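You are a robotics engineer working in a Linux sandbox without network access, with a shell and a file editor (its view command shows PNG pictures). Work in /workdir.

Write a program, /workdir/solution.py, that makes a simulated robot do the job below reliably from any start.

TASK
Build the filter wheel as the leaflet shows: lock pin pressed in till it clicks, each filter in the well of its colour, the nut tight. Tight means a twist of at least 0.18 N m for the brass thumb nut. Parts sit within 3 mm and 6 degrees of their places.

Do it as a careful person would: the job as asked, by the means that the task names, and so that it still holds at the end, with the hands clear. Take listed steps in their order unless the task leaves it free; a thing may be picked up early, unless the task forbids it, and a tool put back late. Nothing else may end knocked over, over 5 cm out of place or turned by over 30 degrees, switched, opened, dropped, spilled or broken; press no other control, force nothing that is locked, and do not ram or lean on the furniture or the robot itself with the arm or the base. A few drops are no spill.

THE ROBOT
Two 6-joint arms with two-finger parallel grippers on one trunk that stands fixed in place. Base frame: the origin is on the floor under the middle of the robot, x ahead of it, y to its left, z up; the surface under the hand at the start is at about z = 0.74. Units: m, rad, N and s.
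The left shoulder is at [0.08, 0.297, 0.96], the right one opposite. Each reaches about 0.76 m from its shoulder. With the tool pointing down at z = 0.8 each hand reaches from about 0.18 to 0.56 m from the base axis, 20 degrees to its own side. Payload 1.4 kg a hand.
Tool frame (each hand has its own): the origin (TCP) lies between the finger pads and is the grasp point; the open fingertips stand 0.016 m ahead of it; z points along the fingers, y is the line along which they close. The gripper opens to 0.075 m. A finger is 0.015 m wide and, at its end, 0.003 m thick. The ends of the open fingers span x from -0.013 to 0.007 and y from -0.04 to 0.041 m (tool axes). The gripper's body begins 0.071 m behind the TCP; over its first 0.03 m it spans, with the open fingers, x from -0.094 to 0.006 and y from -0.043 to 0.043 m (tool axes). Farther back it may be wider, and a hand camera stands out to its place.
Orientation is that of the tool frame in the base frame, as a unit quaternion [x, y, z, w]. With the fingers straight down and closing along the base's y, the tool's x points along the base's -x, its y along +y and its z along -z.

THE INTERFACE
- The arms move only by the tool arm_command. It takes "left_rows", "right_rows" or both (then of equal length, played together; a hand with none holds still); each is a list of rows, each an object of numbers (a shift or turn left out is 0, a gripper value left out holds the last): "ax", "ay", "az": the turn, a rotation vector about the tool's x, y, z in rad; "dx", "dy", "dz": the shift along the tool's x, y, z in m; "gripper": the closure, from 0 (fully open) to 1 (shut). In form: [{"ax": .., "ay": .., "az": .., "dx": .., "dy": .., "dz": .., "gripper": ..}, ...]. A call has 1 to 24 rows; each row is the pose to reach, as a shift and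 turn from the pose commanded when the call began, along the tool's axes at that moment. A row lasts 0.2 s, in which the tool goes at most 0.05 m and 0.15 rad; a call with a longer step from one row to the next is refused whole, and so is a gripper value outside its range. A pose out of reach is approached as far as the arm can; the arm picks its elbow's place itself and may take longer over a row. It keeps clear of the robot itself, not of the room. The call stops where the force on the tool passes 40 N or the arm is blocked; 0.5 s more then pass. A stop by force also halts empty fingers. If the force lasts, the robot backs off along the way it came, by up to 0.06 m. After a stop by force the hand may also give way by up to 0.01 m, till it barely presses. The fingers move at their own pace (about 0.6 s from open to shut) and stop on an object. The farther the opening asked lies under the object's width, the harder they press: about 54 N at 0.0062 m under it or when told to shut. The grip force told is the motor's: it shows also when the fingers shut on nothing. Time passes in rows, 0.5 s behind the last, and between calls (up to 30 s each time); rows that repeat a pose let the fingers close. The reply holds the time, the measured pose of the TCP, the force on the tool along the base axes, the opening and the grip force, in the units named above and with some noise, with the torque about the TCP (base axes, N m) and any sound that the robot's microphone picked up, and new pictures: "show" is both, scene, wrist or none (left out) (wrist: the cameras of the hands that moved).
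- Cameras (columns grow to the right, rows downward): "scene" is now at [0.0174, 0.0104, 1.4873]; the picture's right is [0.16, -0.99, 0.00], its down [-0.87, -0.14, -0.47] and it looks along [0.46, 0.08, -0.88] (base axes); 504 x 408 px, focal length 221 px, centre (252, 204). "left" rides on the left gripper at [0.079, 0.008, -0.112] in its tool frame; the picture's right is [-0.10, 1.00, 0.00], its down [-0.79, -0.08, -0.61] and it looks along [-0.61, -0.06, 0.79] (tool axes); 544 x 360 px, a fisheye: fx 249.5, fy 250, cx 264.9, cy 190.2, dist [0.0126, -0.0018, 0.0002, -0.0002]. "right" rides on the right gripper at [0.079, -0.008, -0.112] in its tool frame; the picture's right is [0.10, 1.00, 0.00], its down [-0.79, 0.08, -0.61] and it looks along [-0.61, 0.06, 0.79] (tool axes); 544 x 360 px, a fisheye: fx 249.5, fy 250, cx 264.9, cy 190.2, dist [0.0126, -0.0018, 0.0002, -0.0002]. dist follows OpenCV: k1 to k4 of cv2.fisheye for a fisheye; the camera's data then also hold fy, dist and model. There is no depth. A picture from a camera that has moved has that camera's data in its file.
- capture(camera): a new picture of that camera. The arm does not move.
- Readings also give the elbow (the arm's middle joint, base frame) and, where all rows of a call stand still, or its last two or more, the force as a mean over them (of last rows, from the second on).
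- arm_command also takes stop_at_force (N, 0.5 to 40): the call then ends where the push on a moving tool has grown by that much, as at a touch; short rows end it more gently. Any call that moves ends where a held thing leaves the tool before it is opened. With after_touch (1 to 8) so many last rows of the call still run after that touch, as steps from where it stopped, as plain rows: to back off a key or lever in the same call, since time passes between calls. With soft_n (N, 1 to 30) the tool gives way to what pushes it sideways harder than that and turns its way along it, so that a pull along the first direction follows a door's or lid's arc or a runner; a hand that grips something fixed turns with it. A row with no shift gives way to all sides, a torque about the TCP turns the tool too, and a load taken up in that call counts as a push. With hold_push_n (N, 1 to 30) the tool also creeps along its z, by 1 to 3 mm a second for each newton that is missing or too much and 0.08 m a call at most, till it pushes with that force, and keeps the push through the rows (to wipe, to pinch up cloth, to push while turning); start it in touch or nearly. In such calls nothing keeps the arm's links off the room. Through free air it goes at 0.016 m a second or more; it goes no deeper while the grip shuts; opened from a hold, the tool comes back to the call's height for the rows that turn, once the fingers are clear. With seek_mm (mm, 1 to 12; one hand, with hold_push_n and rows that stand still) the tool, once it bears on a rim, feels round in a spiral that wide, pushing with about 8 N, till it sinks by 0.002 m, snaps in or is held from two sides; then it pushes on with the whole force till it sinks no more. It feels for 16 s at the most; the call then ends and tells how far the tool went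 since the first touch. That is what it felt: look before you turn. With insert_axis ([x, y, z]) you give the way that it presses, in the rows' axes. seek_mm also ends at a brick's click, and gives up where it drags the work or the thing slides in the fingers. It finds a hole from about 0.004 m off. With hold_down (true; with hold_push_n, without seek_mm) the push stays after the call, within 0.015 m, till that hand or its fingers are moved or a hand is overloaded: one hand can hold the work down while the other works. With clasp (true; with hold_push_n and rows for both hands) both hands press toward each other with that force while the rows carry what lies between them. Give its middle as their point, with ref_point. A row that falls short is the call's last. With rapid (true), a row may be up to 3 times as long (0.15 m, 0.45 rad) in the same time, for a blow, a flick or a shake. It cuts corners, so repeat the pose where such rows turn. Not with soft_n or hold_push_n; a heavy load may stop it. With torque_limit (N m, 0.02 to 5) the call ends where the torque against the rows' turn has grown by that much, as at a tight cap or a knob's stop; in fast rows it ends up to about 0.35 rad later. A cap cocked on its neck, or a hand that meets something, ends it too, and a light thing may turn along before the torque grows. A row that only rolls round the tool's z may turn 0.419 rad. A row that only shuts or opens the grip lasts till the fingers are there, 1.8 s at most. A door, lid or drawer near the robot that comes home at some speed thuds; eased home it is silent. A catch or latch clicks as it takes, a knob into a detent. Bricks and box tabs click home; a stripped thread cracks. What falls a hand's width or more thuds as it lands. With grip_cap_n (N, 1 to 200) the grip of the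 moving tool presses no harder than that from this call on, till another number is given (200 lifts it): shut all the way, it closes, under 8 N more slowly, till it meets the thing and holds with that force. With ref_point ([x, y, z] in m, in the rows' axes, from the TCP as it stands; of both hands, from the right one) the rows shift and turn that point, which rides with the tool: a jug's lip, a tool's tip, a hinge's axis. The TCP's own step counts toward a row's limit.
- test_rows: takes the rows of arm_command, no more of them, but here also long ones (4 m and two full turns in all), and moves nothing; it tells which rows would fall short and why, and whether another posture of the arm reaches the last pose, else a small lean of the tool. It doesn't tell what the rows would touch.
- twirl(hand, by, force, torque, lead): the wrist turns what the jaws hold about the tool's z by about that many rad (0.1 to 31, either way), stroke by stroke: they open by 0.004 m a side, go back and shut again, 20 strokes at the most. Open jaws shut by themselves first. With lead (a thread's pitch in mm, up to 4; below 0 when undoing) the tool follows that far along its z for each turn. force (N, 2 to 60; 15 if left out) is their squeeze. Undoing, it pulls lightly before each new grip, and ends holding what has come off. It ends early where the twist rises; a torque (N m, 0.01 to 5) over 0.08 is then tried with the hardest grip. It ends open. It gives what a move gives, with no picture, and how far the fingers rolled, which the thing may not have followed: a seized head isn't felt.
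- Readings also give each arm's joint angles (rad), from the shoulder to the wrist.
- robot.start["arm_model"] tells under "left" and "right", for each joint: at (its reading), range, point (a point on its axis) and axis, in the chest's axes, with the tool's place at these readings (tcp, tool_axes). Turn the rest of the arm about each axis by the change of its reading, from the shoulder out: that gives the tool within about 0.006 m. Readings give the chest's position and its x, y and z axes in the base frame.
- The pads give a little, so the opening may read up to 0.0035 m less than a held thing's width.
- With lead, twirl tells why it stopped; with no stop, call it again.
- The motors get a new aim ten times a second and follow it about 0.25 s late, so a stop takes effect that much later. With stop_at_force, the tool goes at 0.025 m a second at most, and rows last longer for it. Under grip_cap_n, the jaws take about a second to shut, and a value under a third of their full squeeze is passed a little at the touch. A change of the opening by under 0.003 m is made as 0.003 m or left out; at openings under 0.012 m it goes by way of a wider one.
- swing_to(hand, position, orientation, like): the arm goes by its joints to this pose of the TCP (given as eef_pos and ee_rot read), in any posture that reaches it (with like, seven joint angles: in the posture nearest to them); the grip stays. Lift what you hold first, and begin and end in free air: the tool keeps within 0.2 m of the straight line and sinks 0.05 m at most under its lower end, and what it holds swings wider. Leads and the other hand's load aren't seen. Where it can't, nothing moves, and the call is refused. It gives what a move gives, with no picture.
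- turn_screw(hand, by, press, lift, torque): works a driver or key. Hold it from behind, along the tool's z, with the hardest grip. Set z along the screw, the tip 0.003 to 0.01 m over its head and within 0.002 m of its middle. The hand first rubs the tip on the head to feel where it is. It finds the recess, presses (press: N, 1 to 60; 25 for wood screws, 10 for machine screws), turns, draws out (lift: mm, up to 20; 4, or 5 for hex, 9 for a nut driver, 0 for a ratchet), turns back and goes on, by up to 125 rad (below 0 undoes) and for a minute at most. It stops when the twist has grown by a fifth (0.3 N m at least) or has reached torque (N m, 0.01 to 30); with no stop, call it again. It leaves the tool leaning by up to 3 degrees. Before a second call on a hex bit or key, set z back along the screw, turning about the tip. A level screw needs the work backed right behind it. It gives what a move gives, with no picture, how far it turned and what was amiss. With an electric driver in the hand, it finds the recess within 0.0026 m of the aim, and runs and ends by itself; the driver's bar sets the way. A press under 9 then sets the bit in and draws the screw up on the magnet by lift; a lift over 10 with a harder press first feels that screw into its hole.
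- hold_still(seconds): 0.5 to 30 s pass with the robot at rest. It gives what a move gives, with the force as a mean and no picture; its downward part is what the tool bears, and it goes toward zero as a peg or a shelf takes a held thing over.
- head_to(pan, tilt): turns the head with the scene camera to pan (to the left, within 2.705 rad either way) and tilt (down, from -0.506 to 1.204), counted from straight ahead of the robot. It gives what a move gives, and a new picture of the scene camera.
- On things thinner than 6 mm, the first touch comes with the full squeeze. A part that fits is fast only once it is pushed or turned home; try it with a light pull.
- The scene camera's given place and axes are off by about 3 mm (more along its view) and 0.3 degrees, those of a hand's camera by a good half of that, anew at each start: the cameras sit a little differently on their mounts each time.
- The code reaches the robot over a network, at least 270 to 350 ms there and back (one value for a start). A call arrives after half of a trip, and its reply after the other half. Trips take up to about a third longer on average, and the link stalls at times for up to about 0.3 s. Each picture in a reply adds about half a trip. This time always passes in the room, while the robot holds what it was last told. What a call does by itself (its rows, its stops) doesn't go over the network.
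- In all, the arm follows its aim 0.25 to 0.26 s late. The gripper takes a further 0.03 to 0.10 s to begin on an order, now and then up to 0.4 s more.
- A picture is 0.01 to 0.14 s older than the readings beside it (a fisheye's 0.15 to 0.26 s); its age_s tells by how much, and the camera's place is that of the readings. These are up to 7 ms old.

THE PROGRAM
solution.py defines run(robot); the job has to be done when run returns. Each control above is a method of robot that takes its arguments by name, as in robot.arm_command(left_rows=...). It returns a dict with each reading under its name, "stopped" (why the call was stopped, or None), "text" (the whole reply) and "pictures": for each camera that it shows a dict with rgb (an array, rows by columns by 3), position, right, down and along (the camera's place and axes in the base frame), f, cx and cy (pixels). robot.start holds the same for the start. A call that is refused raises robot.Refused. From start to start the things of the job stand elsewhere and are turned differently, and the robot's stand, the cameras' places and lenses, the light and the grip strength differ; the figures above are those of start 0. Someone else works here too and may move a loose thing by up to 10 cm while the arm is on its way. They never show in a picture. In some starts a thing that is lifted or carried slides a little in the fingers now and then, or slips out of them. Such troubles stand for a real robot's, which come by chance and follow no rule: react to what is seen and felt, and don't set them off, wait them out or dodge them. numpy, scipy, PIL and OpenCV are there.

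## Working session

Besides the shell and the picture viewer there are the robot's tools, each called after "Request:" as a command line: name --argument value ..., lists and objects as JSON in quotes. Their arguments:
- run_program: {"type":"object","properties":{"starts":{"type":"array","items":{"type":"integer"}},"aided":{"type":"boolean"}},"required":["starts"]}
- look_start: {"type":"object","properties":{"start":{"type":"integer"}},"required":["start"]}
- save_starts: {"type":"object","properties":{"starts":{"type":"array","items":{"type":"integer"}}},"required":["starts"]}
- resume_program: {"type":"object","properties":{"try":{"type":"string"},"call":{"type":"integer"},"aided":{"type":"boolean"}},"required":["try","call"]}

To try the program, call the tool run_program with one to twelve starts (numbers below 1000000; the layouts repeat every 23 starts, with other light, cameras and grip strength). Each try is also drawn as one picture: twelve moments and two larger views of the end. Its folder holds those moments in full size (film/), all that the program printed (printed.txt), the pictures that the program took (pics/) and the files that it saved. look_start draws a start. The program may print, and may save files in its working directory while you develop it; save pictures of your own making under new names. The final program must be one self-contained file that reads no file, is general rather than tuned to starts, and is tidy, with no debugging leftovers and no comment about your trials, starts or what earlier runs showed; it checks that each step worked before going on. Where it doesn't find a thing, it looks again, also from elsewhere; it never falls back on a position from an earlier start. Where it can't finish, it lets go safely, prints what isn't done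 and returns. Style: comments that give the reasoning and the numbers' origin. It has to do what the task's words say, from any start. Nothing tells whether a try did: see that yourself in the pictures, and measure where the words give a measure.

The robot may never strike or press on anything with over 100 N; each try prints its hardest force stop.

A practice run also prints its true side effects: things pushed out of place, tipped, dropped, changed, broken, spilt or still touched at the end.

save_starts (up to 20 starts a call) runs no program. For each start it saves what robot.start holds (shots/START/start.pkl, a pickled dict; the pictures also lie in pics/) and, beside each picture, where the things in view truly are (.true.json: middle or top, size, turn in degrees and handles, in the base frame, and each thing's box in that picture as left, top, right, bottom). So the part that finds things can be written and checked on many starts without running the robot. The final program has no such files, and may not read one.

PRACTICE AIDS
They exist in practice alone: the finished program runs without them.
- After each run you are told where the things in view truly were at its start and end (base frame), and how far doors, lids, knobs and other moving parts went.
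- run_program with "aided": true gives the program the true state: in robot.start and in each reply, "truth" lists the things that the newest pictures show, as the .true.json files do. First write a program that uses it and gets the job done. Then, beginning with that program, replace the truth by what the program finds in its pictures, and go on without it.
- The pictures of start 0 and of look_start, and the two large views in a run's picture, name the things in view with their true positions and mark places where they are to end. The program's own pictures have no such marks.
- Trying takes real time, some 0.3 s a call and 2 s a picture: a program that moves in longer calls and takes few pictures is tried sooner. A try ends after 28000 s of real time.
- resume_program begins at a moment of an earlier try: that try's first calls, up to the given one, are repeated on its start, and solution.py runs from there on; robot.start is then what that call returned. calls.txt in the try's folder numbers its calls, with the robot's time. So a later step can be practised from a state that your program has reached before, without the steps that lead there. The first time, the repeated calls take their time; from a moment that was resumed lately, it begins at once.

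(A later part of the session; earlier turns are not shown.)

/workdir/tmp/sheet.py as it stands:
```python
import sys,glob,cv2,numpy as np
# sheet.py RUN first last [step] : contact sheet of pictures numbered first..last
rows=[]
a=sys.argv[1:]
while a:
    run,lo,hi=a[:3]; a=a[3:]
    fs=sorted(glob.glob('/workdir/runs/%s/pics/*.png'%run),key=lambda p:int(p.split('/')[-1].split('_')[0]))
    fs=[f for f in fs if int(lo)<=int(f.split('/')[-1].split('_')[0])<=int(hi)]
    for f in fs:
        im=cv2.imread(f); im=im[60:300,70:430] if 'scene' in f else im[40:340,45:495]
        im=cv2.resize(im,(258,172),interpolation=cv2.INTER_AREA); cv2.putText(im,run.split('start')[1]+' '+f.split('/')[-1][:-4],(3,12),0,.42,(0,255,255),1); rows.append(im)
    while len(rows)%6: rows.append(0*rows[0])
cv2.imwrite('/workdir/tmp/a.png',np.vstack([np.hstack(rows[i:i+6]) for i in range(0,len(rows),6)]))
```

View /workdir/tmp/b.png

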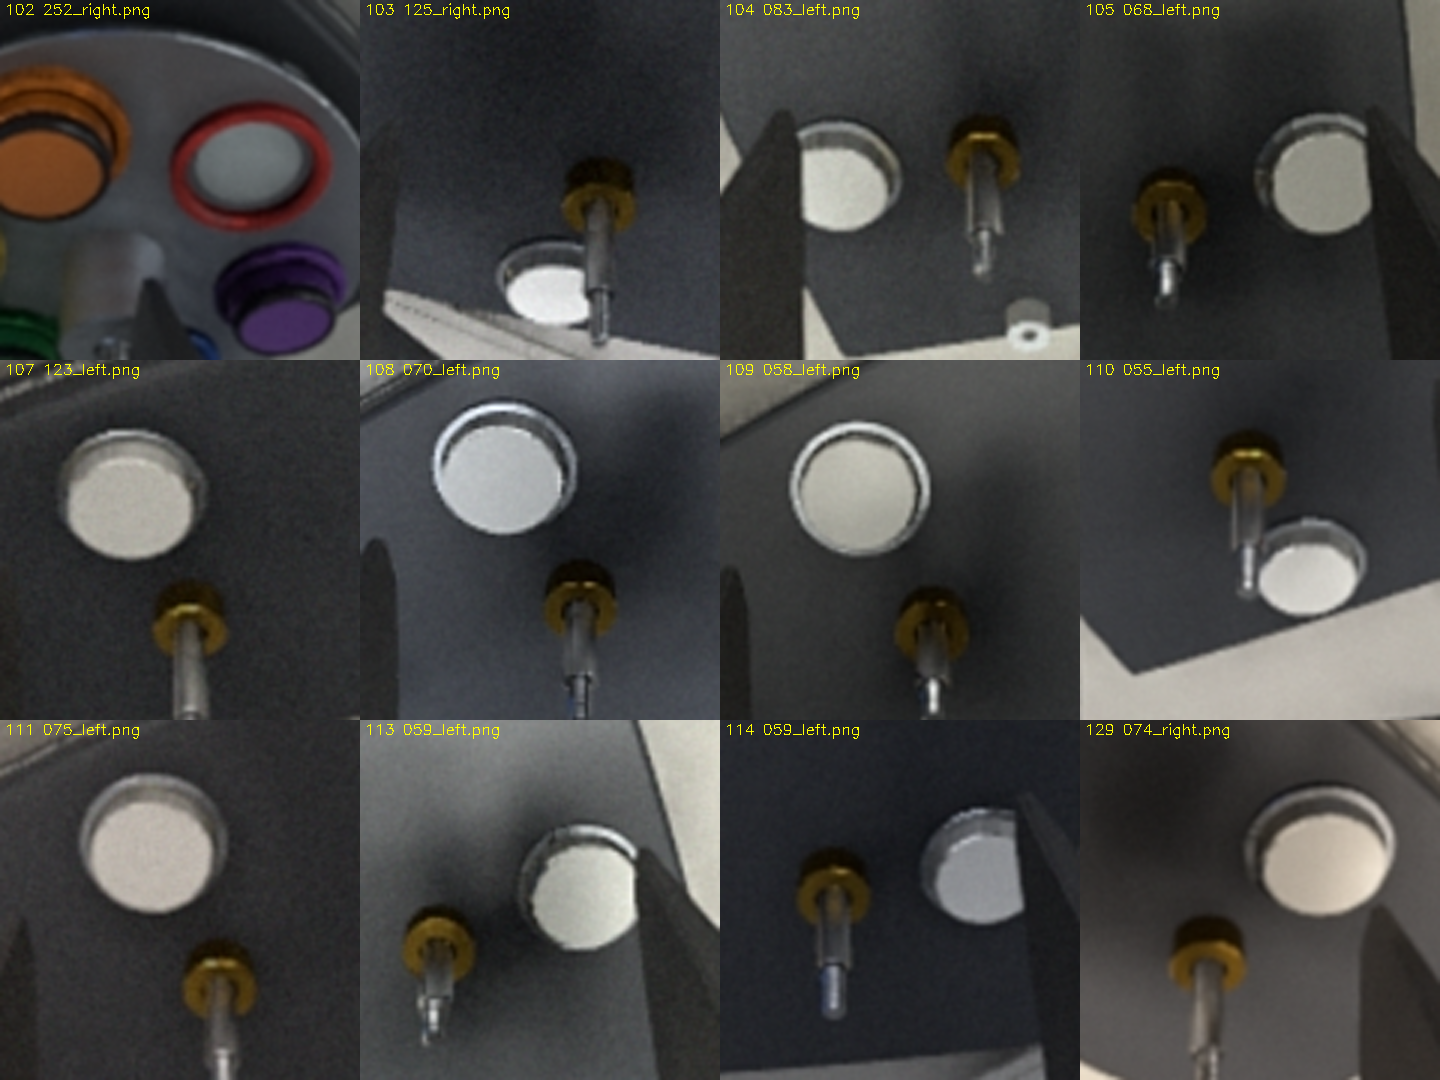

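Request:
run_program --starts '[115,116,117,118,119,120,121,122,123,124,135,141]'

```text
start 115: the program ran to its end; ended at 2143 s after 475 calls; force stops 1, the hardest at 40 N; side effects: none; picture: runs/074_start115/film.png
truly, at the start (base frame, m): filter viewer lamp middle [0.46, 0.138, 0.792], turned -90.0 degrees; opal diffuser middle [0.389, 0.555, 0.746], turned -51.0 degrees; brass collar middle [0.34, 0.252, 0.747], turned -180.0 degrees; filter turret middle [0.523, 0.385, 0.757], turned 8.0 degrees; red filter cell middle [0.479, -0.048, 0.748], turned 124.0 degrees; orange filter cell middle [0.39, -0.056, 0.748], turned -25.0 degrees; yellow filter cell middle [0.419, -0.004, 0.748], turned 89.0 degrees; green filter cell middle [0.626, -0.212, 0.748], turned -44.0 degrees; blue filter cell middle [0.333, -0.029, 0.748], turned 163.0 degrees; purple filter cell middle [0.326, 0.14, 0.748], turned 173.0 degrees; keeper ring middle [0.46, -0.148, 0.747], turned 44.0 degrees; thick washer middle [0.304, -0.123, 0.745], turned -109.0 degrees; lock pin middle [0.332, 0.202, 0.747], turned -86.0 degrees; pin holder middle [0.375, 0.475, 0.75], turned -90.0 degrees; leaflet middle [0.742, 0.215, 0.873], turned -88.0 degrees
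truly, at the end (base frame, m): filter viewer lamp middle [0.46, 0.138, 0.792], turned -90.0 degrees; filter turret middle [0.46, 0.129, 0.809], turned -90.0 degrees; red filter cell middle [0.408, 0.14, 0.804], turned 145.0 degrees; orange filter cell middle [0.433, 0.094, 0.804], turned -4.0 degrees; yellow filter cell middle [0.485, 0.095, 0.804], turned 99.0 degrees; green filter cell middle [0.512, 0.14, 0.804], turned 17.0 degrees; blue filter cell middle [0.486, 0.185, 0.804], turned -79.0 degrees; purple filter cell middle [0.434, 0.185, 0.804], turned 172.0 degrees; keeper ring middle [0.459, 0.139, 0.819], turned 74.0 degrees; thick washer middle [0.46, 0.14, 0.832], turned -63.0 degrees; brass thumb nut middle [0.431, 0.094, 0.819], turned 12.0 degrees; lock pin middle [0.46, 0.052, 0.798], turned 146.0 degrees; pin holder middle [0.375, 0.475, 0.75], turned -90.0 degrees
Setback: that is the nut, not the collar
The pin has clicked, under a push of 24 N.
Setback: the nut is not in the grip
Setback: the nut is nowhere to be seen
Setback: the nut is nowhere to be seen
Setback: the nut is nowhere to be seen
Setback: the nut is nowhere to be seen
Setback: the nut is nowhere to be seen
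Setback: the nut is nowhere to be seen
Setback: the nut is nowhere to be seen
Setback: the nut is nowhere to be seen
Setback: the nut is nowhere to be seen
Stopped: it takes too many steps. Not done: nut

start 116: the program ran to its end; ended at 1484 s after 418 calls; force stops 0; side effects: none; picture: runs/074_start116/film.png
truly, at the start (base frame, m): filter viewer lamp middle [0.438, 0.213, 0.792], turned -95.0 degrees; opal diffuser middle [0.27, 0.183, 0.746], turned -63.0 degrees; brass collar middle [0.309, 0.366, 0.747], turned -36.0 degrees; filter turret middle [0.483, 0.491, 0.757], turned 67.0 degrees; red filter cell middle [0.595, 0.216, 0.748], turned 74.0 degrees; orange filter cell middle [0.551, -0.207, 0.748], turned -45.0 degrees; yellow filter cell middle [0.451, -0.075, 0.748], turned 27.0 degrees; green filter cell middle [0.431, -0.193, 0.748], turned -157.0 degrees; blue filter cell middle [0.285, -0.097, 0.748], turned 112.0 degrees; purple filter cell middle [0.558, 0.018, 0.748], turned -178.0 degrees; keeper ring middle [0.363, 0.014, 0.747], turned -66.0 degrees; thick washer middle [0.264, -0.02, 0.745], turned -53.0 degrees; brass thumb nut middle [0.352, -0.115, 0.747], turned 110.0 degrees; lock pin middle [0.287, 0.434, 0.747], turned 34.0 degrees; pin holder middle [0.325, 0.525, 0.75], turned -90.0 degrees
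truly, at the end (base frame, m): filter viewer lamp middle [0.438, 0.213, 0.792], turned -95.0 degrees; filter turret middle [0.437, 0.204, 0.809], turned -95.0 degrees; red filter cell middle [0.386, 0.219, 0.804], turned 74.0 degrees; orange filter cell middle [0.408, 0.172, 0.804], turned -6.0 degrees; yellow filter cell middle [0.46, 0.168, 0.804], turned 46.0 degrees; green filter cell middle [0.49, 0.21, 0.804], turned -117.0 degrees; blue filter cell middle [0.467, 0.257, 0.804], turned -137.0 degrees; purple filter cell middle [0.416, 0.261, 0.804], turned -158.0 degrees; keeper ring middle [0.438, 0.214, 0.819], turned -36.0 degrees; thick washer middle [0.438, 0.215, 0.832], turned -3.0 degrees; brass thumb nut middle [0.438, 0.215, 0.844], turned 150.0 degrees; pin holder middle [0.325, 0.525, 0.75], turned -90.0 degrees
Setback: the collar is not where it was
The pin has clicked, under a push of 29 N.
The nut is tight: the wrist reads 0.41 N m.
The filter wheel is built.

start 117: the program ran to its end; ended at 1398 s after 399 calls; force stops 0; side effects: none; picture: runs/074_start117/film.png
truly, at the start (base frame, m): filter viewer lamp middle [0.469, 0.117, 0.792], turned 169.0 degrees; opal diffuser middle [0.354, 0.337, 0.746], turned 56.0 degrees; brass collar middle [0.464, 0.552, 0.747], turned -87.0 degrees; filter turret middle [0.529, 0.427, 0.757], turned 15.0 degrees; red filter cell middle [0.415, -0.051, 0.748], turned -152.0 degrees; orange filter cell middle [0.476, -0.035, 0.748], turned -92.0 degrees; yellow filter cell middle [0.568, -0.081, 0.748], turned -156.0 degrees; green filter cell middle [0.387, -0.132, 0.748], turned 177.0 degrees; blue filter cell middle [0.461, -0.111, 0.748], turned 121.0 degrees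; purple filter cell middle [0.676, -0.091, 0.748], turned -174.0 degrees; keeper ring middle [0.521, -0.343, 0.747], turned 155.0 degrees; thick washer middle [0.353, -0.209, 0.745], turned 20.0 degrees; brass thumb nut middle [0.48, -0.251, 0.747], turned 30.0 degrees; lock pin middle [0.339, 0.266, 0.747], turned -160.0 degrees; pin holder middle [0.375, 0.475, 0.75], turned -90.0 degrees
truly, at the end (base frame, m): filter viewer lamp middle [0.469, 0.117, 0.792], turned 169.0 degrees; filter turret middle [0.46, 0.118, 0.809], turned 169.0 degrees; red filter cell middle [0.48, 0.168, 0.804], turned -121.0 degrees; orange filter cell middle [0.431, 0.15, 0.804], turned -72.0 degrees; yellow filter cell middle [0.421, 0.099, 0.804], turned -125.0 degrees; green filter cell middle [0.461, 0.065, 0.804], turned -163.0 degrees; blue filter cell middle [0.511, 0.082, 0.804], turned 141.0 degrees; purple filter cell middle [0.52, 0.134, 0.804], turned -154.0 degrees; keeper ring middle [0.471, 0.117, 0.819], turned -144.0 degrees; thick washer middle [0.471, 0.117, 0.832], turned 59.0 degrees; brass thumb nut middle [0.471, 0.117, 0.844], turned 59.0 degrees; lock pin middle [0.384, 0.133, 0.798], turned -150.0 degrees; pin holder middle [0.375, 0.475, 0.75], turned -90.0 degrees
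Setback: that is the nut, not the collar
The pin has clicked, under a push of 29 N.
The nut is tight: the wrist reads 0.39 N m.
The filter wheel is built.

start 118: the program ran to its end; ended at 2462 s after 674 calls; force stops 0; side effects: none; picture: runs/074_start118/film.png
truly, at the start (base frame, m): filter viewer lamp middle [0.529, 0.069, 0.792], turned -84.0 degrees; opal diffuser middle [0.463, 0.498, 0.746], turned -121.0 degrees; brass collar middle [0.421, 0.294, 0.747], turned 22.0 degrees; filter turret middle [0.581, 0.322, 0.757], turned 103.0 degrees; red filter cell middle [0.41, -0.203, 0.748], turned -71.0 degrees; orange filter cell middle [0.567, -0.267, 0.748], turned 70.0 degrees; yellow filter cell middle [0.396, -0.015, 0.748], turned 12.0 degrees; green filter cell middle [0.467, -0.371, 0.748], turned -11.0 degrees; blue filter cell middle [0.682, -0.007, 0.748], turned 61.0 degrees; purple filter cell middle [0.533, -0.177, 0.748], turned 178.0 degrees; keeper ring middle [0.448, -0.105, 0.747], turned -89.0 degrees; thick washer middle [0.757, -0.159, 0.745], turned -62.0 degrees; brass thumb nut middle [0.675, -0.098, 0.747], turned -96.0 degrees; lock pin middle [0.384, 0.157, 0.747], turned -121.0 degrees; pin holder middle [0.425, 0.425, 0.75], turned -90.0 degrees
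truly, at the end (base frame, m): filter viewer lamp middle [0.529, 0.069, 0.792], turned -84.0 degrees; filter turret middle [0.53, 0.061, 0.809], turned -84.0 degrees; red filter cell middle [0.477, 0.066, 0.804], turned -52.0 degrees; orange filter cell middle [0.508, 0.024, 0.804], turned 34.0 degrees; yellow filter cell middle [0.56, 0.029, 0.804], turned 23.0 degrees; green filter cell middle [0.58, 0.077, 0.804], turned 29.0 degrees; blue filter cell middle [0.549, 0.119, 0.804], turned 90.0 degrees; purple filter cell middle [0.498, 0.113, 0.804], turned -113.0 degrees; keeper ring middle [0.529, 0.071, 0.819], turned -69.0 degrees; thick washer middle [0.529, 0.071, 0.832], turned -9.0 degrees; brass thumb nut middle [0.647, -0.071, 0.747], turned -115.0 degrees; lock pin middle [0.538, -0.016, 0.798], turned 172.0 degrees; pin holder middle [0.425, 0.425, 0.75], turned -90.0 degrees
Setback: the collar has slipped from the fingers
Setback: the pin is not where it was
Setback: the pin does not come between the fingers
Setback: the pin does not come between the fingers
The pin has clicked, under a push of 19 N.
Setback: the purple does not come between the fingers
Setback: the purple does not come between the fingers
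Setback: the blue is not seen in its seat
Setback: the orange does not come between the fingers
Setback: the orange does not come between the fingers
Setback: the orange does not come between the fingers
Setback: the washer does not come between the fingers
Setback: the washer does not come between the fingers
Setback: the nut does not come between the fingers
Setback: the nut does not come between the fingers
Setback: the nut does not come between the fingers
Setback: the nut does not come between the fingers
Setback: the nut does not come between the fingers
Setback: the nut does not come between the fingers
Setback: the nut does not come between the fingers
Setback: the nut does not come between the fingers
Setback: the nut does not come between the fingers
Setback: the nut does not come between the fingers
Stopped: it takes too many steps. Not done: nut

start 119: the program ran to its end; ended at 1656 s after 502 calls; force stops 0; side effects: none; picture: runs/074_start119/film.png
truly, at the start (base frame, m): filter viewer lamp middle [0.532, 0.04, 0.792], turned -91.0 degrees; opal diffuser middle [0.377, 0.229, 0.746], turned -50.0 degrees; brass collar middle [0.358, 0.317, 0.747], turned -96.0 degrees; filter turret middle [0.563, 0.279, 0.757], turned 19.0 degrees; red filter cell middle [0.506, -0.192, 0.748], turned 148.0 degrees; orange filter cell middle [0.476, -0.13, 0.748], turned -72.0 degrees; yellow filter cell middle [0.659, -0.214, 0.748], turned -167.0 degrees; green filter cell middle [0.582, -0.399, 0.748], turned 143.0 degrees; blue filter cell middle [0.394, 0.048, 0.748], turned 108.0 degrees; purple filter cell middle [0.603, -0.098, 0.748], turned 89.0 degrees; keeper ring middle [0.382, -0.146, 0.747], turned 127.0 degrees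; thick washer middle [0.697, -0.315, 0.745], turned 81.0 degrees; brass thumb nut middle [0.579, -0.254, 0.747], turned -66.0 degrees; lock pin middle [0.403, 0.447, 0.747], turned 4.0 degrees; pin holder middle [0.425, 0.375, 0.75], turned -90.0 degrees
truly, at the end (base frame, m): filter viewer lamp middle [0.532, 0.04, 0.792], turned -91.0 degrees; filter turret middle [0.531, 0.031, 0.809], turned -91.0 degrees; red filter cell middle [0.48, 0.043, 0.804], turned 178.0 degrees; orange filter cell middle [0.505, -0.003, 0.804], turned -62.0 degrees; yellow filter cell middle [0.557, -0.004, 0.804], turned -147.0 degrees; green filter cell middle [0.584, 0.041, 0.804], turned 173.0 degrees; blue filter cell middle [0.558, 0.086, 0.804], turned 127.0 degrees; purple filter cell middle [0.506, 0.087, 0.804], turned 109.0 degrees; keeper ring middle [0.532, 0.041, 0.819], turned 148.0 degrees; thick washer middle [0.532, 0.042, 0.832], turned 120.0 degrees; brass thumb nut middle [0.532, 0.042, 0.844], turned -47.0 degrees; pin holder middle [0.425, 0.375, 0.75], turned -90.0 degrees
Setback: that is the washer, not the diffuser
The pin has clicked, under a push of 29 N.
The nut is tight: the wrist reads 0.43 N m.
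The filter wheel is built.

start 120: the program ran to its end; ended at 1449 s after 426 calls; force stops 0; side effects: none; picture: runs/074_start120/film.png
truly, at the start (base frame, m): filter viewer lamp middle [0.443, 0.115, 0.792], turned -178.0 degrees; opal diffuser middle [0.339, 0.282, 0.746], turned -82.0 degrees; brass collar middle [0.407, 0.318, 0.747], turned -17.0 degrees; filter turret middle [0.531, 0.324, 0.757], turned -3.0 degrees; red filter cell middle [0.388, -0.031, 0.748], turned -87.0 degrees; orange filter cell middle [0.587, 0.045, 0.748], turned 63.0 degrees; yellow filter cell middle [0.4, -0.092, 0.748], turned 171.0 degrees; green filter cell middle [0.372, -0.366, 0.748], turned 54.0 degrees; blue filter cell middle [0.596, -0.108, 0.748], turned 32.0 degrees; purple filter cell middle [0.449, -0.034, 0.748], turned 108.0 degrees; keeper ring middle [0.505, -0.322, 0.747], turned -157.0 degrees; thick washer middle [0.626, -0.237, 0.745], turned 112.0 degrees; brass thumb nut middle [0.44, -0.215, 0.747], turned -27.0 degrees; lock pin middle [0.364, 0.481, 0.747], turned 163.0 degrees; pin holder middle [0.375, 0.425, 0.75], turned -90.0 degrees
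truly, at the end (base frame, m): filter viewer lamp middle [0.443, 0.115, 0.792], turned -178.0 degrees; filter turret middle [0.434, 0.115, 0.809], turned -178.0 degrees; red filter cell middle [0.442, 0.167, 0.804], turned -118.0 degrees; orange filter cell middle [0.398, 0.14, 0.804], turned 13.0 degrees; yellow filter cell middle [0.4, 0.088, 0.804], turned -169.0 degrees; green filter cell middle [0.446, 0.064, 0.804], turned 103.0 degrees; blue filter cell middle [0.491, 0.091, 0.804], turned 51.0 degrees; purple filter cell middle [0.488, 0.143, 0.804], turned 127.0 degrees; keeper ring middle [0.444, 0.116, 0.819], turned -106.0 degrees; thick washer middle [0.445, 0.116, 0.832], turned 154.0 degrees; brass thumb nut middle [0.445, 0.115, 0.844], turned -2.0 degrees; lock pin middle [0.357, 0.112, 0.798], turned -93.0 degrees; pin holder middle [0.375, 0.425, 0.75], turned -90.0 degrees
Setback: that is the nut, not the collar
The pin has clicked, under a push of 19 N.
The nut is tight: the wrist reads 0.38 N m.
The filter wheel is built.

start 121: the program ran to its end; ended at 1498 s after 448 calls; force stops 0; side effects: none; picture: runs/074_start121/film.png
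truly, at the start (base frame, m): filter viewer lamp middle [0.522, 0.1, 0.792], turned -95.0 degrees; opal diffuser middle [0.379, -0.007, 0.746], turned -31.0 degrees; brass collar middle [0.495, 0.544, 0.747], turned -48.0 degrees; filter turret middle [0.595, 0.323, 0.757], turned -6.0 degrees; red filter cell middle [0.523, -0.219, 0.748], turned -164.0 degrees; orange filter cell middle [0.409, -0.19, 0.748], turned 179.0 degrees; yellow filter cell middle [0.54, -0.126, 0.748], turned 150.0 degrees; green filter cell middle [0.515, -0.071, 0.748], turned 175.0 degrees; blue filter cell middle [0.558, -0.303, 0.748], turned -69.0 degrees; purple filter cell middle [0.401, -0.247, 0.748], turned -41.0 degrees; keeper ring middle [0.37, -0.099, 0.747], turned 72.0 degrees; thick washer middle [0.665, -0.203, 0.745], turned -104.0 degrees; brass thumb nut middle [0.596, -0.148, 0.747], turned 160.0 degrees; lock pin middle [0.408, 0.324, 0.747], turned 136.0 degrees
truly, at the end (base frame, m): filter viewer lamp middle [0.522, 0.1, 0.792], turned -95.0 degrees; filter turret middle [0.521, 0.092, 0.809], turned -95.0 degrees; red filter cell middle [0.47, 0.106, 0.804], turned -123.0 degrees; orange filter cell middle [0.492, 0.06, 0.804], turned -161.0 degrees; yellow filter cell middle [0.544, 0.055, 0.804], turned 154.0 degrees; green filter cell middle [0.574, 0.098, 0.804], turned 175.0 degrees; blue filter cell middle [0.552, 0.145, 0.804], turned -20.0 degrees; purple filter cell middle [0.5, 0.149, 0.804], turned -1.0 degrees; keeper ring middle [0.523, 0.102, 0.819], turned 102.0 degrees; thick washer middle [0.522, 0.102, 0.832], turned -74.0 degrees; brass thumb nut middle [0.522, 0.102, 0.844], turned 167.0 degrees; pin holder middle [0.425, 0.425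, 0.75], turned -90.0 degrees
The pin has clicked, under a push of 19 N.
Setback: the yellow is not where it was
The nut is tight: the wrist reads 0.37 N m.
The filter wheel is built.

start 122: the program ran to its end; ended at 1244 s after 309 calls; force stops 0; side effects: turret pin on the floor; picture: runs/074_start122/film.png
truly, at the start (base frame, m): filter viewer lamp middle [0.4, 0.24, 0.792], turned 179.0 degrees; opal diffuser middle [0.487, 0.377, 0.746], turned -113.0 degrees; brass collar middle [0.352, 0.368, 0.747], turned -18.0 degrees; filter turret middle [0.544, 0.54, 0.757], turned -171.0 degrees; red filter cell middle [0.432, 0.098, 0.748], turned 48.0 degrees; orange filter cell middle [0.594, 0.138, 0.748], turned 59.0 degrees; yellow filter cell middle [0.478, -0.132, 0.748], turned -26.0 degrees; green filter cell middle [0.377, -0.109, 0.748], turned 111.0 degrees; blue filter cell middle [0.496, 0.104, 0.748], turned 180.0 degrees; purple filter cell middle [0.55, 0.226, 0.748], turned 83.0 degrees; keeper ring middle [0.385, -0.012, 0.747], turned -110.0 degrees; thick washer middle [0.48, -0.031, 0.745], turned -83.0 degrees; brass thumb nut middle [0.53, -0.186, 0.747], turned -107.0 degrees; lock pin middle [0.299, 0.403, 0.747], turned -120.0 degrees; pin holder middle [0.375, 0.525, 0.75], turned -90.0 degrees
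truly, at the end (base frame, m): filter viewer lamp middle [0.4, 0.24, 0.792], turned 179.0 degrees; filter turret middle [0.392, 0.24, 0.809], turned 179.0 degrees; red filter cell middle [0.432, 0.098, 0.748], turned 48.0 degrees; orange filter cell middle [0.594, 0.138, 0.748], turned 59.0 degrees; yellow filter cell middle [0.478, -0.132, 0.748], turned -26.0 degrees; green filter cell middle [0.377, -0.109, 0.748], turned 111.0 degrees; blue filter cell middle [0.496, 0.104, 0.748], turned 180.0 degrees; purple filter cell middle [0.55, 0.226, 0.748], turned 83.0 degrees; keeper ring middle [0.385, -0.012, 0.747], turned -110.0 degrees; thick washer middle [0.48, -0.031, 0.745], turned -83.0 degrees; brass thumb nut middle [0.53, -0.186, 0.747], turned -107.0 degrees; pin holder middle [0.375, 0.525, 0.75], turned -90.0 degrees
Setback: the pin is not where it was
Setback: the hand falls short of its goal
Setback: the hand falls short of its goal
Setback: the hand falls short of its goal
Setback: the hand falls short of its goal
Setback: the hand falls short of its goal
Setback: the hand falls short of its goal
Setback: the hand falls short of its goal
Setback: the pin is nowhere to be seen
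Setback: the pin is nowhere to be seen
Stopped: it takes too many steps. Not done: pin, purple, blue, green, yellow, orange, red, keeper, washer, nut

start 123: the program ran to its end; ended at 1477 s after 424 calls; force stops 0; side effects: none; picture: runs/074_start123/film.png
truly, at the start (base frame, m): filter viewer lamp middle [0.46, 0.138, 0.792], turned -90.0 degrees; opal diffuser middle [0.341, 0.343, 0.746], turned -18.0 degrees; brass collar middle [0.47, 0.597, 0.747], turned -165.0 degrees; filter turret middle [0.535, 0.382, 0.757], turned 169.0 degrees; red filter cell middle [0.407, -0.032, 0.748], turned -29.0 degrees; orange filter cell middle [0.546, -0.15, 0.748], turned 140.0 degrees; yellow filter cell middle [0.346, -0.004, 0.748], turned 49.0 degrees; green filter cell middle [0.416, -0.29, 0.748], turned 85.0 degrees; blue filter cell middle [0.595, 0.138, 0.748], turned 5.0 degrees; purple filter cell middle [0.509, -0.089, 0.748], turned -120.0 degrees; keeper ring middle [0.392, -0.212, 0.747], turned 168.0 degrees; thick washer middle [0.617, 0.047, 0.745], turned -62.0 degrees; brass thumb nut middle [0.602, -0.012, 0.747], turned -30.0 degrees; lock pin middle [0.363, 0.427, 0.747], turned -130.0 degrees; pin holder middle [0.365, 0.467, 0.75], turned -61.0 degrees
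truly, at the end (base frame, m): filter viewer lamp middle [0.46, 0.138, 0.792], turned -90.0 degrees; filter turret middle [0.46, 0.13, 0.809], turned -90.0 degrees; red filter cell middle [0.408, 0.14, 0.804], turned 101.0 degrees; orange filter cell middle [0.434, 0.095, 0.804], turned 169.0 degrees; yellow filter cell middle [0.486, 0.095, 0.804], turned -21.0 degrees; green filter cell middle [0.512, 0.14, 0.804], turned -155.0 degrees; blue filter cell middle [0.485, 0.185, 0.804], turned 44.0 degrees; purple filter cell middle [0.434, 0.185, 0.804], turned -110.0 degrees; keeper ring middle [0.46, 0.14, 0.819], turned -152.0 degrees; thick washer middle [0.46, 0.139, 0.832], turned -38.0 degrees; brass thumb nut middle [0.46, 0.14, 0.844], turned -33.0 degrees; pin holder middle [0.367, 0.468, 0.75], turned -59.0 degrees
The pin has clicked, under a push of 29 N.
The nut is tight: the wrist reads 0.42 N m.
The filter wheel is built.

start 124: the program ran to its end; ended at 1411 s after 401 calls; force stops 0; side effects: none; picture: runs/074_start124/film.png
truly, at the start (base frame, m): filter viewer lamp middle [0.417, 0.133, 0.792], turned 153.0 degrees; opal diffuser middle [0.296, 0.386, 0.746], turned 54.0 degrees; brass collar middle [0.402, 0.557, 0.747], turned -92.0 degrees; filter turret middle [0.49, 0.398, 0.757], turned 8.0 degrees; red filter cell middle [0.383, -0.209, 0.748], turned -104.0 degrees; orange filter cell middle [0.399, -0.303, 0.748], turned 140.0 degrees; yellow filter cell middle [0.41, -0.081, 0.748], turned 1.0 degrees; green filter cell middle [0.325, -0.332, 0.748], turned 49.0 degrees; blue filter cell middle [0.534, -0.172, 0.748], turned -180.0 degrees; purple filter cell middle [0.542, -0.092, 0.748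], turned 65.0 degrees; keeper ring middle [0.325, -0.05, 0.747], turned -90.0 degrees; thick washer middle [0.474, -0.131, 0.745], turned 90.0 degrees; brass thumb nut middle [0.483, -0.047, 0.747], turned 74.0 degrees; lock pin middle [0.297, 0.584, 0.747], turned -158.0 degrees; pin holder middle [0.325, 0.475, 0.75], turned -90.0 degrees
truly, at the end (base frame, m): filter viewer lamp middle [0.417, 0.133, 0.792], turned 153.0 degrees; filter turret middle [0.41, 0.137, 0.809], turned 153.0 degrees; red filter cell middle [0.442, 0.179, 0.804], turned -65.0 degrees; orange filter cell middle [0.391, 0.176, 0.804], turned -119.0 degrees; yellow filter cell middle [0.367, 0.13, 0.804], turned 21.0 degrees; green filter cell middle [0.395, 0.086, 0.804], turned -171.0 degrees; blue filter cell middle [0.447, 0.089, 0.804], turned -149.0 degrees; purple filter cell middle [0.471, 0.135, 0.804], turned 85.0 degrees; keeper ring middle [0.419, 0.132, 0.819], turned -60.0 degrees; thick washer middle [0.419, 0.132, 0.832], turned 121.0 degrees; brass thumb nut middle [0.419, 0.132, 0.844], turned 76.0 degrees; lock pin middle [0.341, 0.173, 0.798], turned 101.0 degrees; pin holder middle [0.325, 0.475, 0.75], turned -90.0 degrees
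The pin has clicked, under a push of 29 N.
The nut is tight: the wrist reads 0.43 N m.
The filter wheel is built.

start 135: the program ran to its end; ended at 1494 s after 422 calls; force stops 0; side effects: none; picture: runs/074_start135/film.png
truly, at the start (base frame, m): filter viewer lamp middle [0.483, 0.118, 0.792], turned -89.0 degrees; opal diffuser middle [0.387, 0.366, 0.746], turned -90.0 degrees; brass collar middle [0.423, 0.312, 0.747], turned -40.0 degrees; filter turret middle [0.549, 0.417, 0.757], turned 81.0 degrees; red filter cell middle [0.549, -0.097, 0.748], turned -12.0 degrees; orange filter cell middle [0.615, 0.148, 0.748], turned -70.0 degrees; yellow filter cell middle [0.484, -0.214, 0.748], turned -150.0 degrees; green filter cell middle [0.55, -0.165, 0.748], turned -154.0 degrees; blue filter cell middle [0.426, -0.293, 0.748], turned -115.0 degrees; purple filter cell middle [0.458, -0.106, 0.748], turned 104.0 degrees; keeper ring middle [0.377, -0.055, 0.747], turned 101.0 degrees; thick washer middle [0.388, -0.203, 0.745], turned -132.0 degrees; brass thumb nut middle [0.339, 0.044, 0.747], turned 57.0 degrees; lock pin middle [0.554, 0.265, 0.747], turned -26.0 degrees; pin holder middle [0.375, 0.475, 0.75], turned -90.0 degrees
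truly, at the end (base frame, m): filter viewer lamp middle [0.483, 0.118, 0.792], turned -89.0 degrees; filter turret middle [0.483, 0.11, 0.809], turned -88.0 degrees; red filter cell middle [0.431, 0.119, 0.804], turned 18.0 degrees; orange filter cell middle [0.459, 0.074, 0.804], turned -60.0 degrees; yellow filter cell middle [0.511, 0.076, 0.804], turned -120.0 degrees; green filter cell middle [0.535, 0.121, 0.804], turned -153.0 degrees; blue filter cell middle [0.508, 0.166, 0.804], turned -15.0 degrees; purple filter cell middle [0.455, 0.165, 0.804], turned 133.0 degrees; keeper ring middle [0.483, 0.121, 0.819], turned 121.0 degrees; thick washer middle [0.483, 0.121, 0.832], turned -93.0 degrees; brass thumb nut middle [0.483, 0.12, 0.844], turned 58.0 degrees; pin holder middle [0.375, 0.475, 0.75], turned -90.0 degrees
Setback: the diffuser stays on a rim
The pin has clicked, under a push of 29 N.
The nut is tight: the wrist reads 0.39 N m.
The filter wheel is built.

start 141: the program ran to its end; ended at 2351 s after 636 calls; force stops 0; side effects: none; picture: runs/074_start141/film.png
truly, at the start (base frame, m): filter viewer lamp middle [0.529, 0.07, 0.792], turned -84.0 degrees; opal diffuser middle [0.462, 0.499, 0.746], turned -121.0 degrees; brass collar middle [0.421, 0.294, 0.747], turned 22.0 degrees; filter turret middle [0.581, 0.322, 0.757], turned 103.0 degrees; red filter cell middle [0.41, -0.203, 0.748], turned -71.0 degrees; orange filter cell middle [0.568, -0.266, 0.748], turned 70.0 degrees; yellow filter cell middle [0.396, -0.015, 0.748], turned 12.0 degrees; green filter cell middle [0.467, -0.371, 0.748], turned -11.0 degrees; blue filter cell middle [0.682, -0.007, 0.748], turned 61.0 degrees; purple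 filter cell middle [0.533, -0.176, 0.748], turned 178.0 degrees; keeper ring middle [0.449, -0.104, 0.747], turned -89.0 degrees; thick washer middle [0.757, -0.158, 0.745], turned -62.0 degrees; brass thumb nut middle [0.675, -0.098, 0.747], turned -96.0 degrees; lock pin middle [0.383, 0.157, 0.747], turned -121.0 degrees; pin holder middle [0.425, 0.425, 0.75], turned -90.0 degrees
truly, at the end (base frame, m): filter viewer lamp middle [0.529, 0.07, 0.792], turned -84.0 degrees; filter turret middle [0.53, 0.062, 0.809], turned -84.0 degrees; red filter cell middle [0.477, 0.067, 0.804], turned -47.0 degrees; orange filter cell middle [0.508, 0.024, 0.804], turned 124.0 degrees; yellow filter cell middle [0.559, 0.03, 0.804], turned 22.0 degrees; green filter cell middle [0.58, 0.077, 0.804], turned 28.0 degrees; blue filter cell middle [0.55, 0.119, 0.804], turned 82.0 degrees; purple filter cell middle [0.499, 0.114, 0.804], turned -141.0 degrees; keeper ring middle [0.529, 0.072, 0.819], turned -69.0 degrees; thick washer middle [0.528, 0.072, 0.832], turned -42.0 degrees; brass thumb nut middle [0.529, 0.072, 0.844], turned -55.0 degrees; lock pin middle [0.538, -0.016, 0.799], turned 152.0 degrees; pin holder middle [0.425, 0.425, 0.75], turned -90.0 degrees
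Setback: that is the washer, not the diffuser
Setback: the diffuser is not where it was
The pin has clicked, under a push of 24 N.
Setback: the purple stays on a rim
Setback: the orange stays on a rim
The nut is tight: the wrist reads 0.43 N m.
The filter wheel is built.
```

```bash
cd /workdir; for s in 115 118 122; do echo $s; ls runs/074_start$s/pics | grep png | sed 's/_left.png/L/;s/_right.png/R/;s/_scene.png/S/' | tr '\n' ' '; echo; done; grep -v arm_command runs/074_start115/calls.txt | head -20; python tmp/sheet.py 074_start122 85 215; cp tmp/a.png tmp/c.png;  python tmp/sheet.py 074_start115 335 420
```

```text
115
000L 000R 000S 004S 008R 009R 011R 016R 022S 025L 026L 028L 031L 032L 035L 036L 038L 039L 041L 043L 044L 046L 050L 054L 056L 057L 061L 062L 066L 067L 069L 070L 074L 076L 079L 080L 082L 085L 087L 089L 090L 092L 093L 094L 096L 097L 101L 104L 105L 109L 110L 111L 112L 116L 119L 124L 125L 126L 129L 130L 134L 136L 137L 138L 140L 141L 144L 149L 150L 151L 154L 155L 156L 157L 161L 165L 166L 167L 170L 171L 174L 175L 176L 180L 183L 184L 185L 188L 189L 193L 194L 195L 199L 204R 205R 206R 210R 211R 213R 214R 215R 216R 218R 219R 220R 221R 224R 231L 232L 233L 235L 236L 240L 241L 242L 245L 248L 250L 251L 253L 254L 257L 258L 259L 262L 266L 267L 268L 270L 271L 274L 275L 276L 278L 281L 283L 284L 287R 288R 290R 292R 293R 296R 297R 298R 299R 300R 304R 310L 311L 312L 314L 315L 317L 319L 320L 321L 322L 325L 330R 331R 332R 336R 337R 339R 340R 341R 342R 343R 344R 345R 349R 354L 355L 363L 368L 370L 371L 373S 375L 377L 378L 379L 380L 381L 382L 385R 386R 387R 388R 390R 392S 393S 394L 395L 396L 397L 398L 399L 402R 404R 406R 407R 408R 410R 412S 413S 415L 417L 418L 419L 420L 421L 422L 425R 426R 427R 428R 430R 432S 433S 434L 435L 436L 437L 438L 439L 441R 443R 444R 445R 447R 449S 450S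 451L 452L 453L 454L 455L 456L 458R 459R 460R 462R 464R 466S 467S 468L 469L 470L 471L 472L 473L 475R 476R 477R 478R 481R 483S 484S 485L 486L 487L 488L 489L 490L 492R 493R 494R 495R 498R 500S 501S 503L 505L 506L 507L 508L 509L 510L 512R 513R 514R 515R 518R 520S 521S 522L 523L 524L 525L 526L 527L 529R 530R 531R 532R 534R 536S 
118
000L 000R 000S 004S 007L 008L 010L 013L 014L 018L 022L 025L 029S 032L 033L 035L 039L 040L 045L 046L 048L 049L 051L 052L 054L 055L 059L 063L 064L 066L 068L 069L 075L 076L 077L 079L 082L 086L 089L 090L 091L 093L 095L 097L 098L 100L 101L 102L 104L 105L 109L 112L 113L 118L 122L 125L 127L 129L 130L 131L 132L 136L 139L 143L 145L 146L 148L 152L 154L 158S 160L 165R 166R 167R 170R 176L 178L 182L 184L 187S 189L 193L 194L 195L 197L 198L 202L 203L 207L 208L 211L 214L 215L 216L 219L 220L 223L 224L 225L 226L 228L 231L 236R 237R 239R 242R 244R 247S 249L 250L 251L 253L 254L 255L 258L 264R 265R 266R 269R 271R 274R 277S 280R 281R 282R 285R 287R 289R 293S 295R 296R 297R 300R 301R 304R 305R 306R 307R 309R 312R 315R 316R 317R 320R 321R 325R 326R 327R 328R 329R 332R 334R 338L 341S 343R 344R 345R 348R 349R 352R 353R 354R 355R 359R 365L 366L 367L 369L 370L 373L 374L 375L 376L 380L 385R 386R 387R 390R 392R 394R 398S 400R 401R 402R 405R 407R 409R 412S 414R 415R 416R 419R 421R 423R 426S 429R 430R 431R 434R 435R 438R 439R 440R 441R 444R 447R 448R 450R 453R 454R 457R 458R 459R 460R 461R 464R 468L 470L 472L 473L 475L 476L 479L 480L 481L 482L 483L 486L 493R 494R 498R 501R 502R 506R 510R 511R 515R 519R 520R 521R 525R 527R 528R 530S 533R 534R 535R 538R 540R 541R 543S 546R 547R 551R 555R 556R 557R 561R 562R 564R 565R 566R 567R 568R 569R 572R 575R 576R 577R 580R 582R 584R 588S 591R 592R 593R 596R 598R 600R 604S 607R 608R 609R 612R 614R 616R 620S 623R 624R 625R 628R 630R 632R 636S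 639R 640R 641R 644R 646R 648R 652S 655R 656R 657R 660R 662R 664R 668S 671R 672R 673R 676R 678R 680R 684S 687R 688R 689R 692R 694R 696R 700S 703R 704R 705R 708R 710R 712R 716S 719R 720R 721R 724R 726R 728R 732S 
122
000L 000R 000S 004S 007L 008L 010L 013L 014L 018L 020L 021L 023L 024L 026L 030L 034L 036L 037L 040L 041L 045L 047L 048L 052L 055L 059L 060L 061L 065L 066L 069L 070L 072L 073L 074L 076L 077L 078L 082L 086L 087L 089L 091L 094L 096L 099L 100L 101L 104L 105L 109L 110L 113L 114L 117L 119L 124R 128S 129L 130L 135R 141L 144L 145L 147R 149R 150R 152R 155S 156S 157L 158L 159L 161L 165S 166S 168L 171L 173L 176L 179L 183L 185L 187R 189R 190R 192R 195S 196S 198L 200L 202L 206L 209L 211L 214R 215R 216R 218R 221S 222S 224L 226L 228L 231L 235L 237L 239R 240R 241R 244R 247S 248S 250L 252L 254L 257L 261L 263L 265R 266R 267R 269R 273S 274S 276L 278L 280L 283L 287L 289L 291R 292R 293R 295R 298S 299S 301L 303L 305L 308L 311L 314L 317R 319R 321R 323R 325R 328S 329S 331L 333L 335L 338L 341L 344L 347R 349R 351R 353R 355R 357S 
3 9.6 s head_to
16 56.2 s head_to
127 439.5 s swing_to
320 1115.7 s head_to
338 1232.9 s head_to
339 1235.1 s head_to
357 1358.0 s head_to
358 1360.2 s head_to
376 1479.9 s head_to
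377 1482.1 s head_to
392 1593.5 s head_to
393 1595.6 s head_to
408 1702.8 s head_to
409 1704.9 s head_to
424 1811.8 s head_to
425 1813.9 s head_to
440 1919.6 s head_to
441 1921.7 s head_to
459 2036.1 s head_to
460 2038.1 s head_to
```

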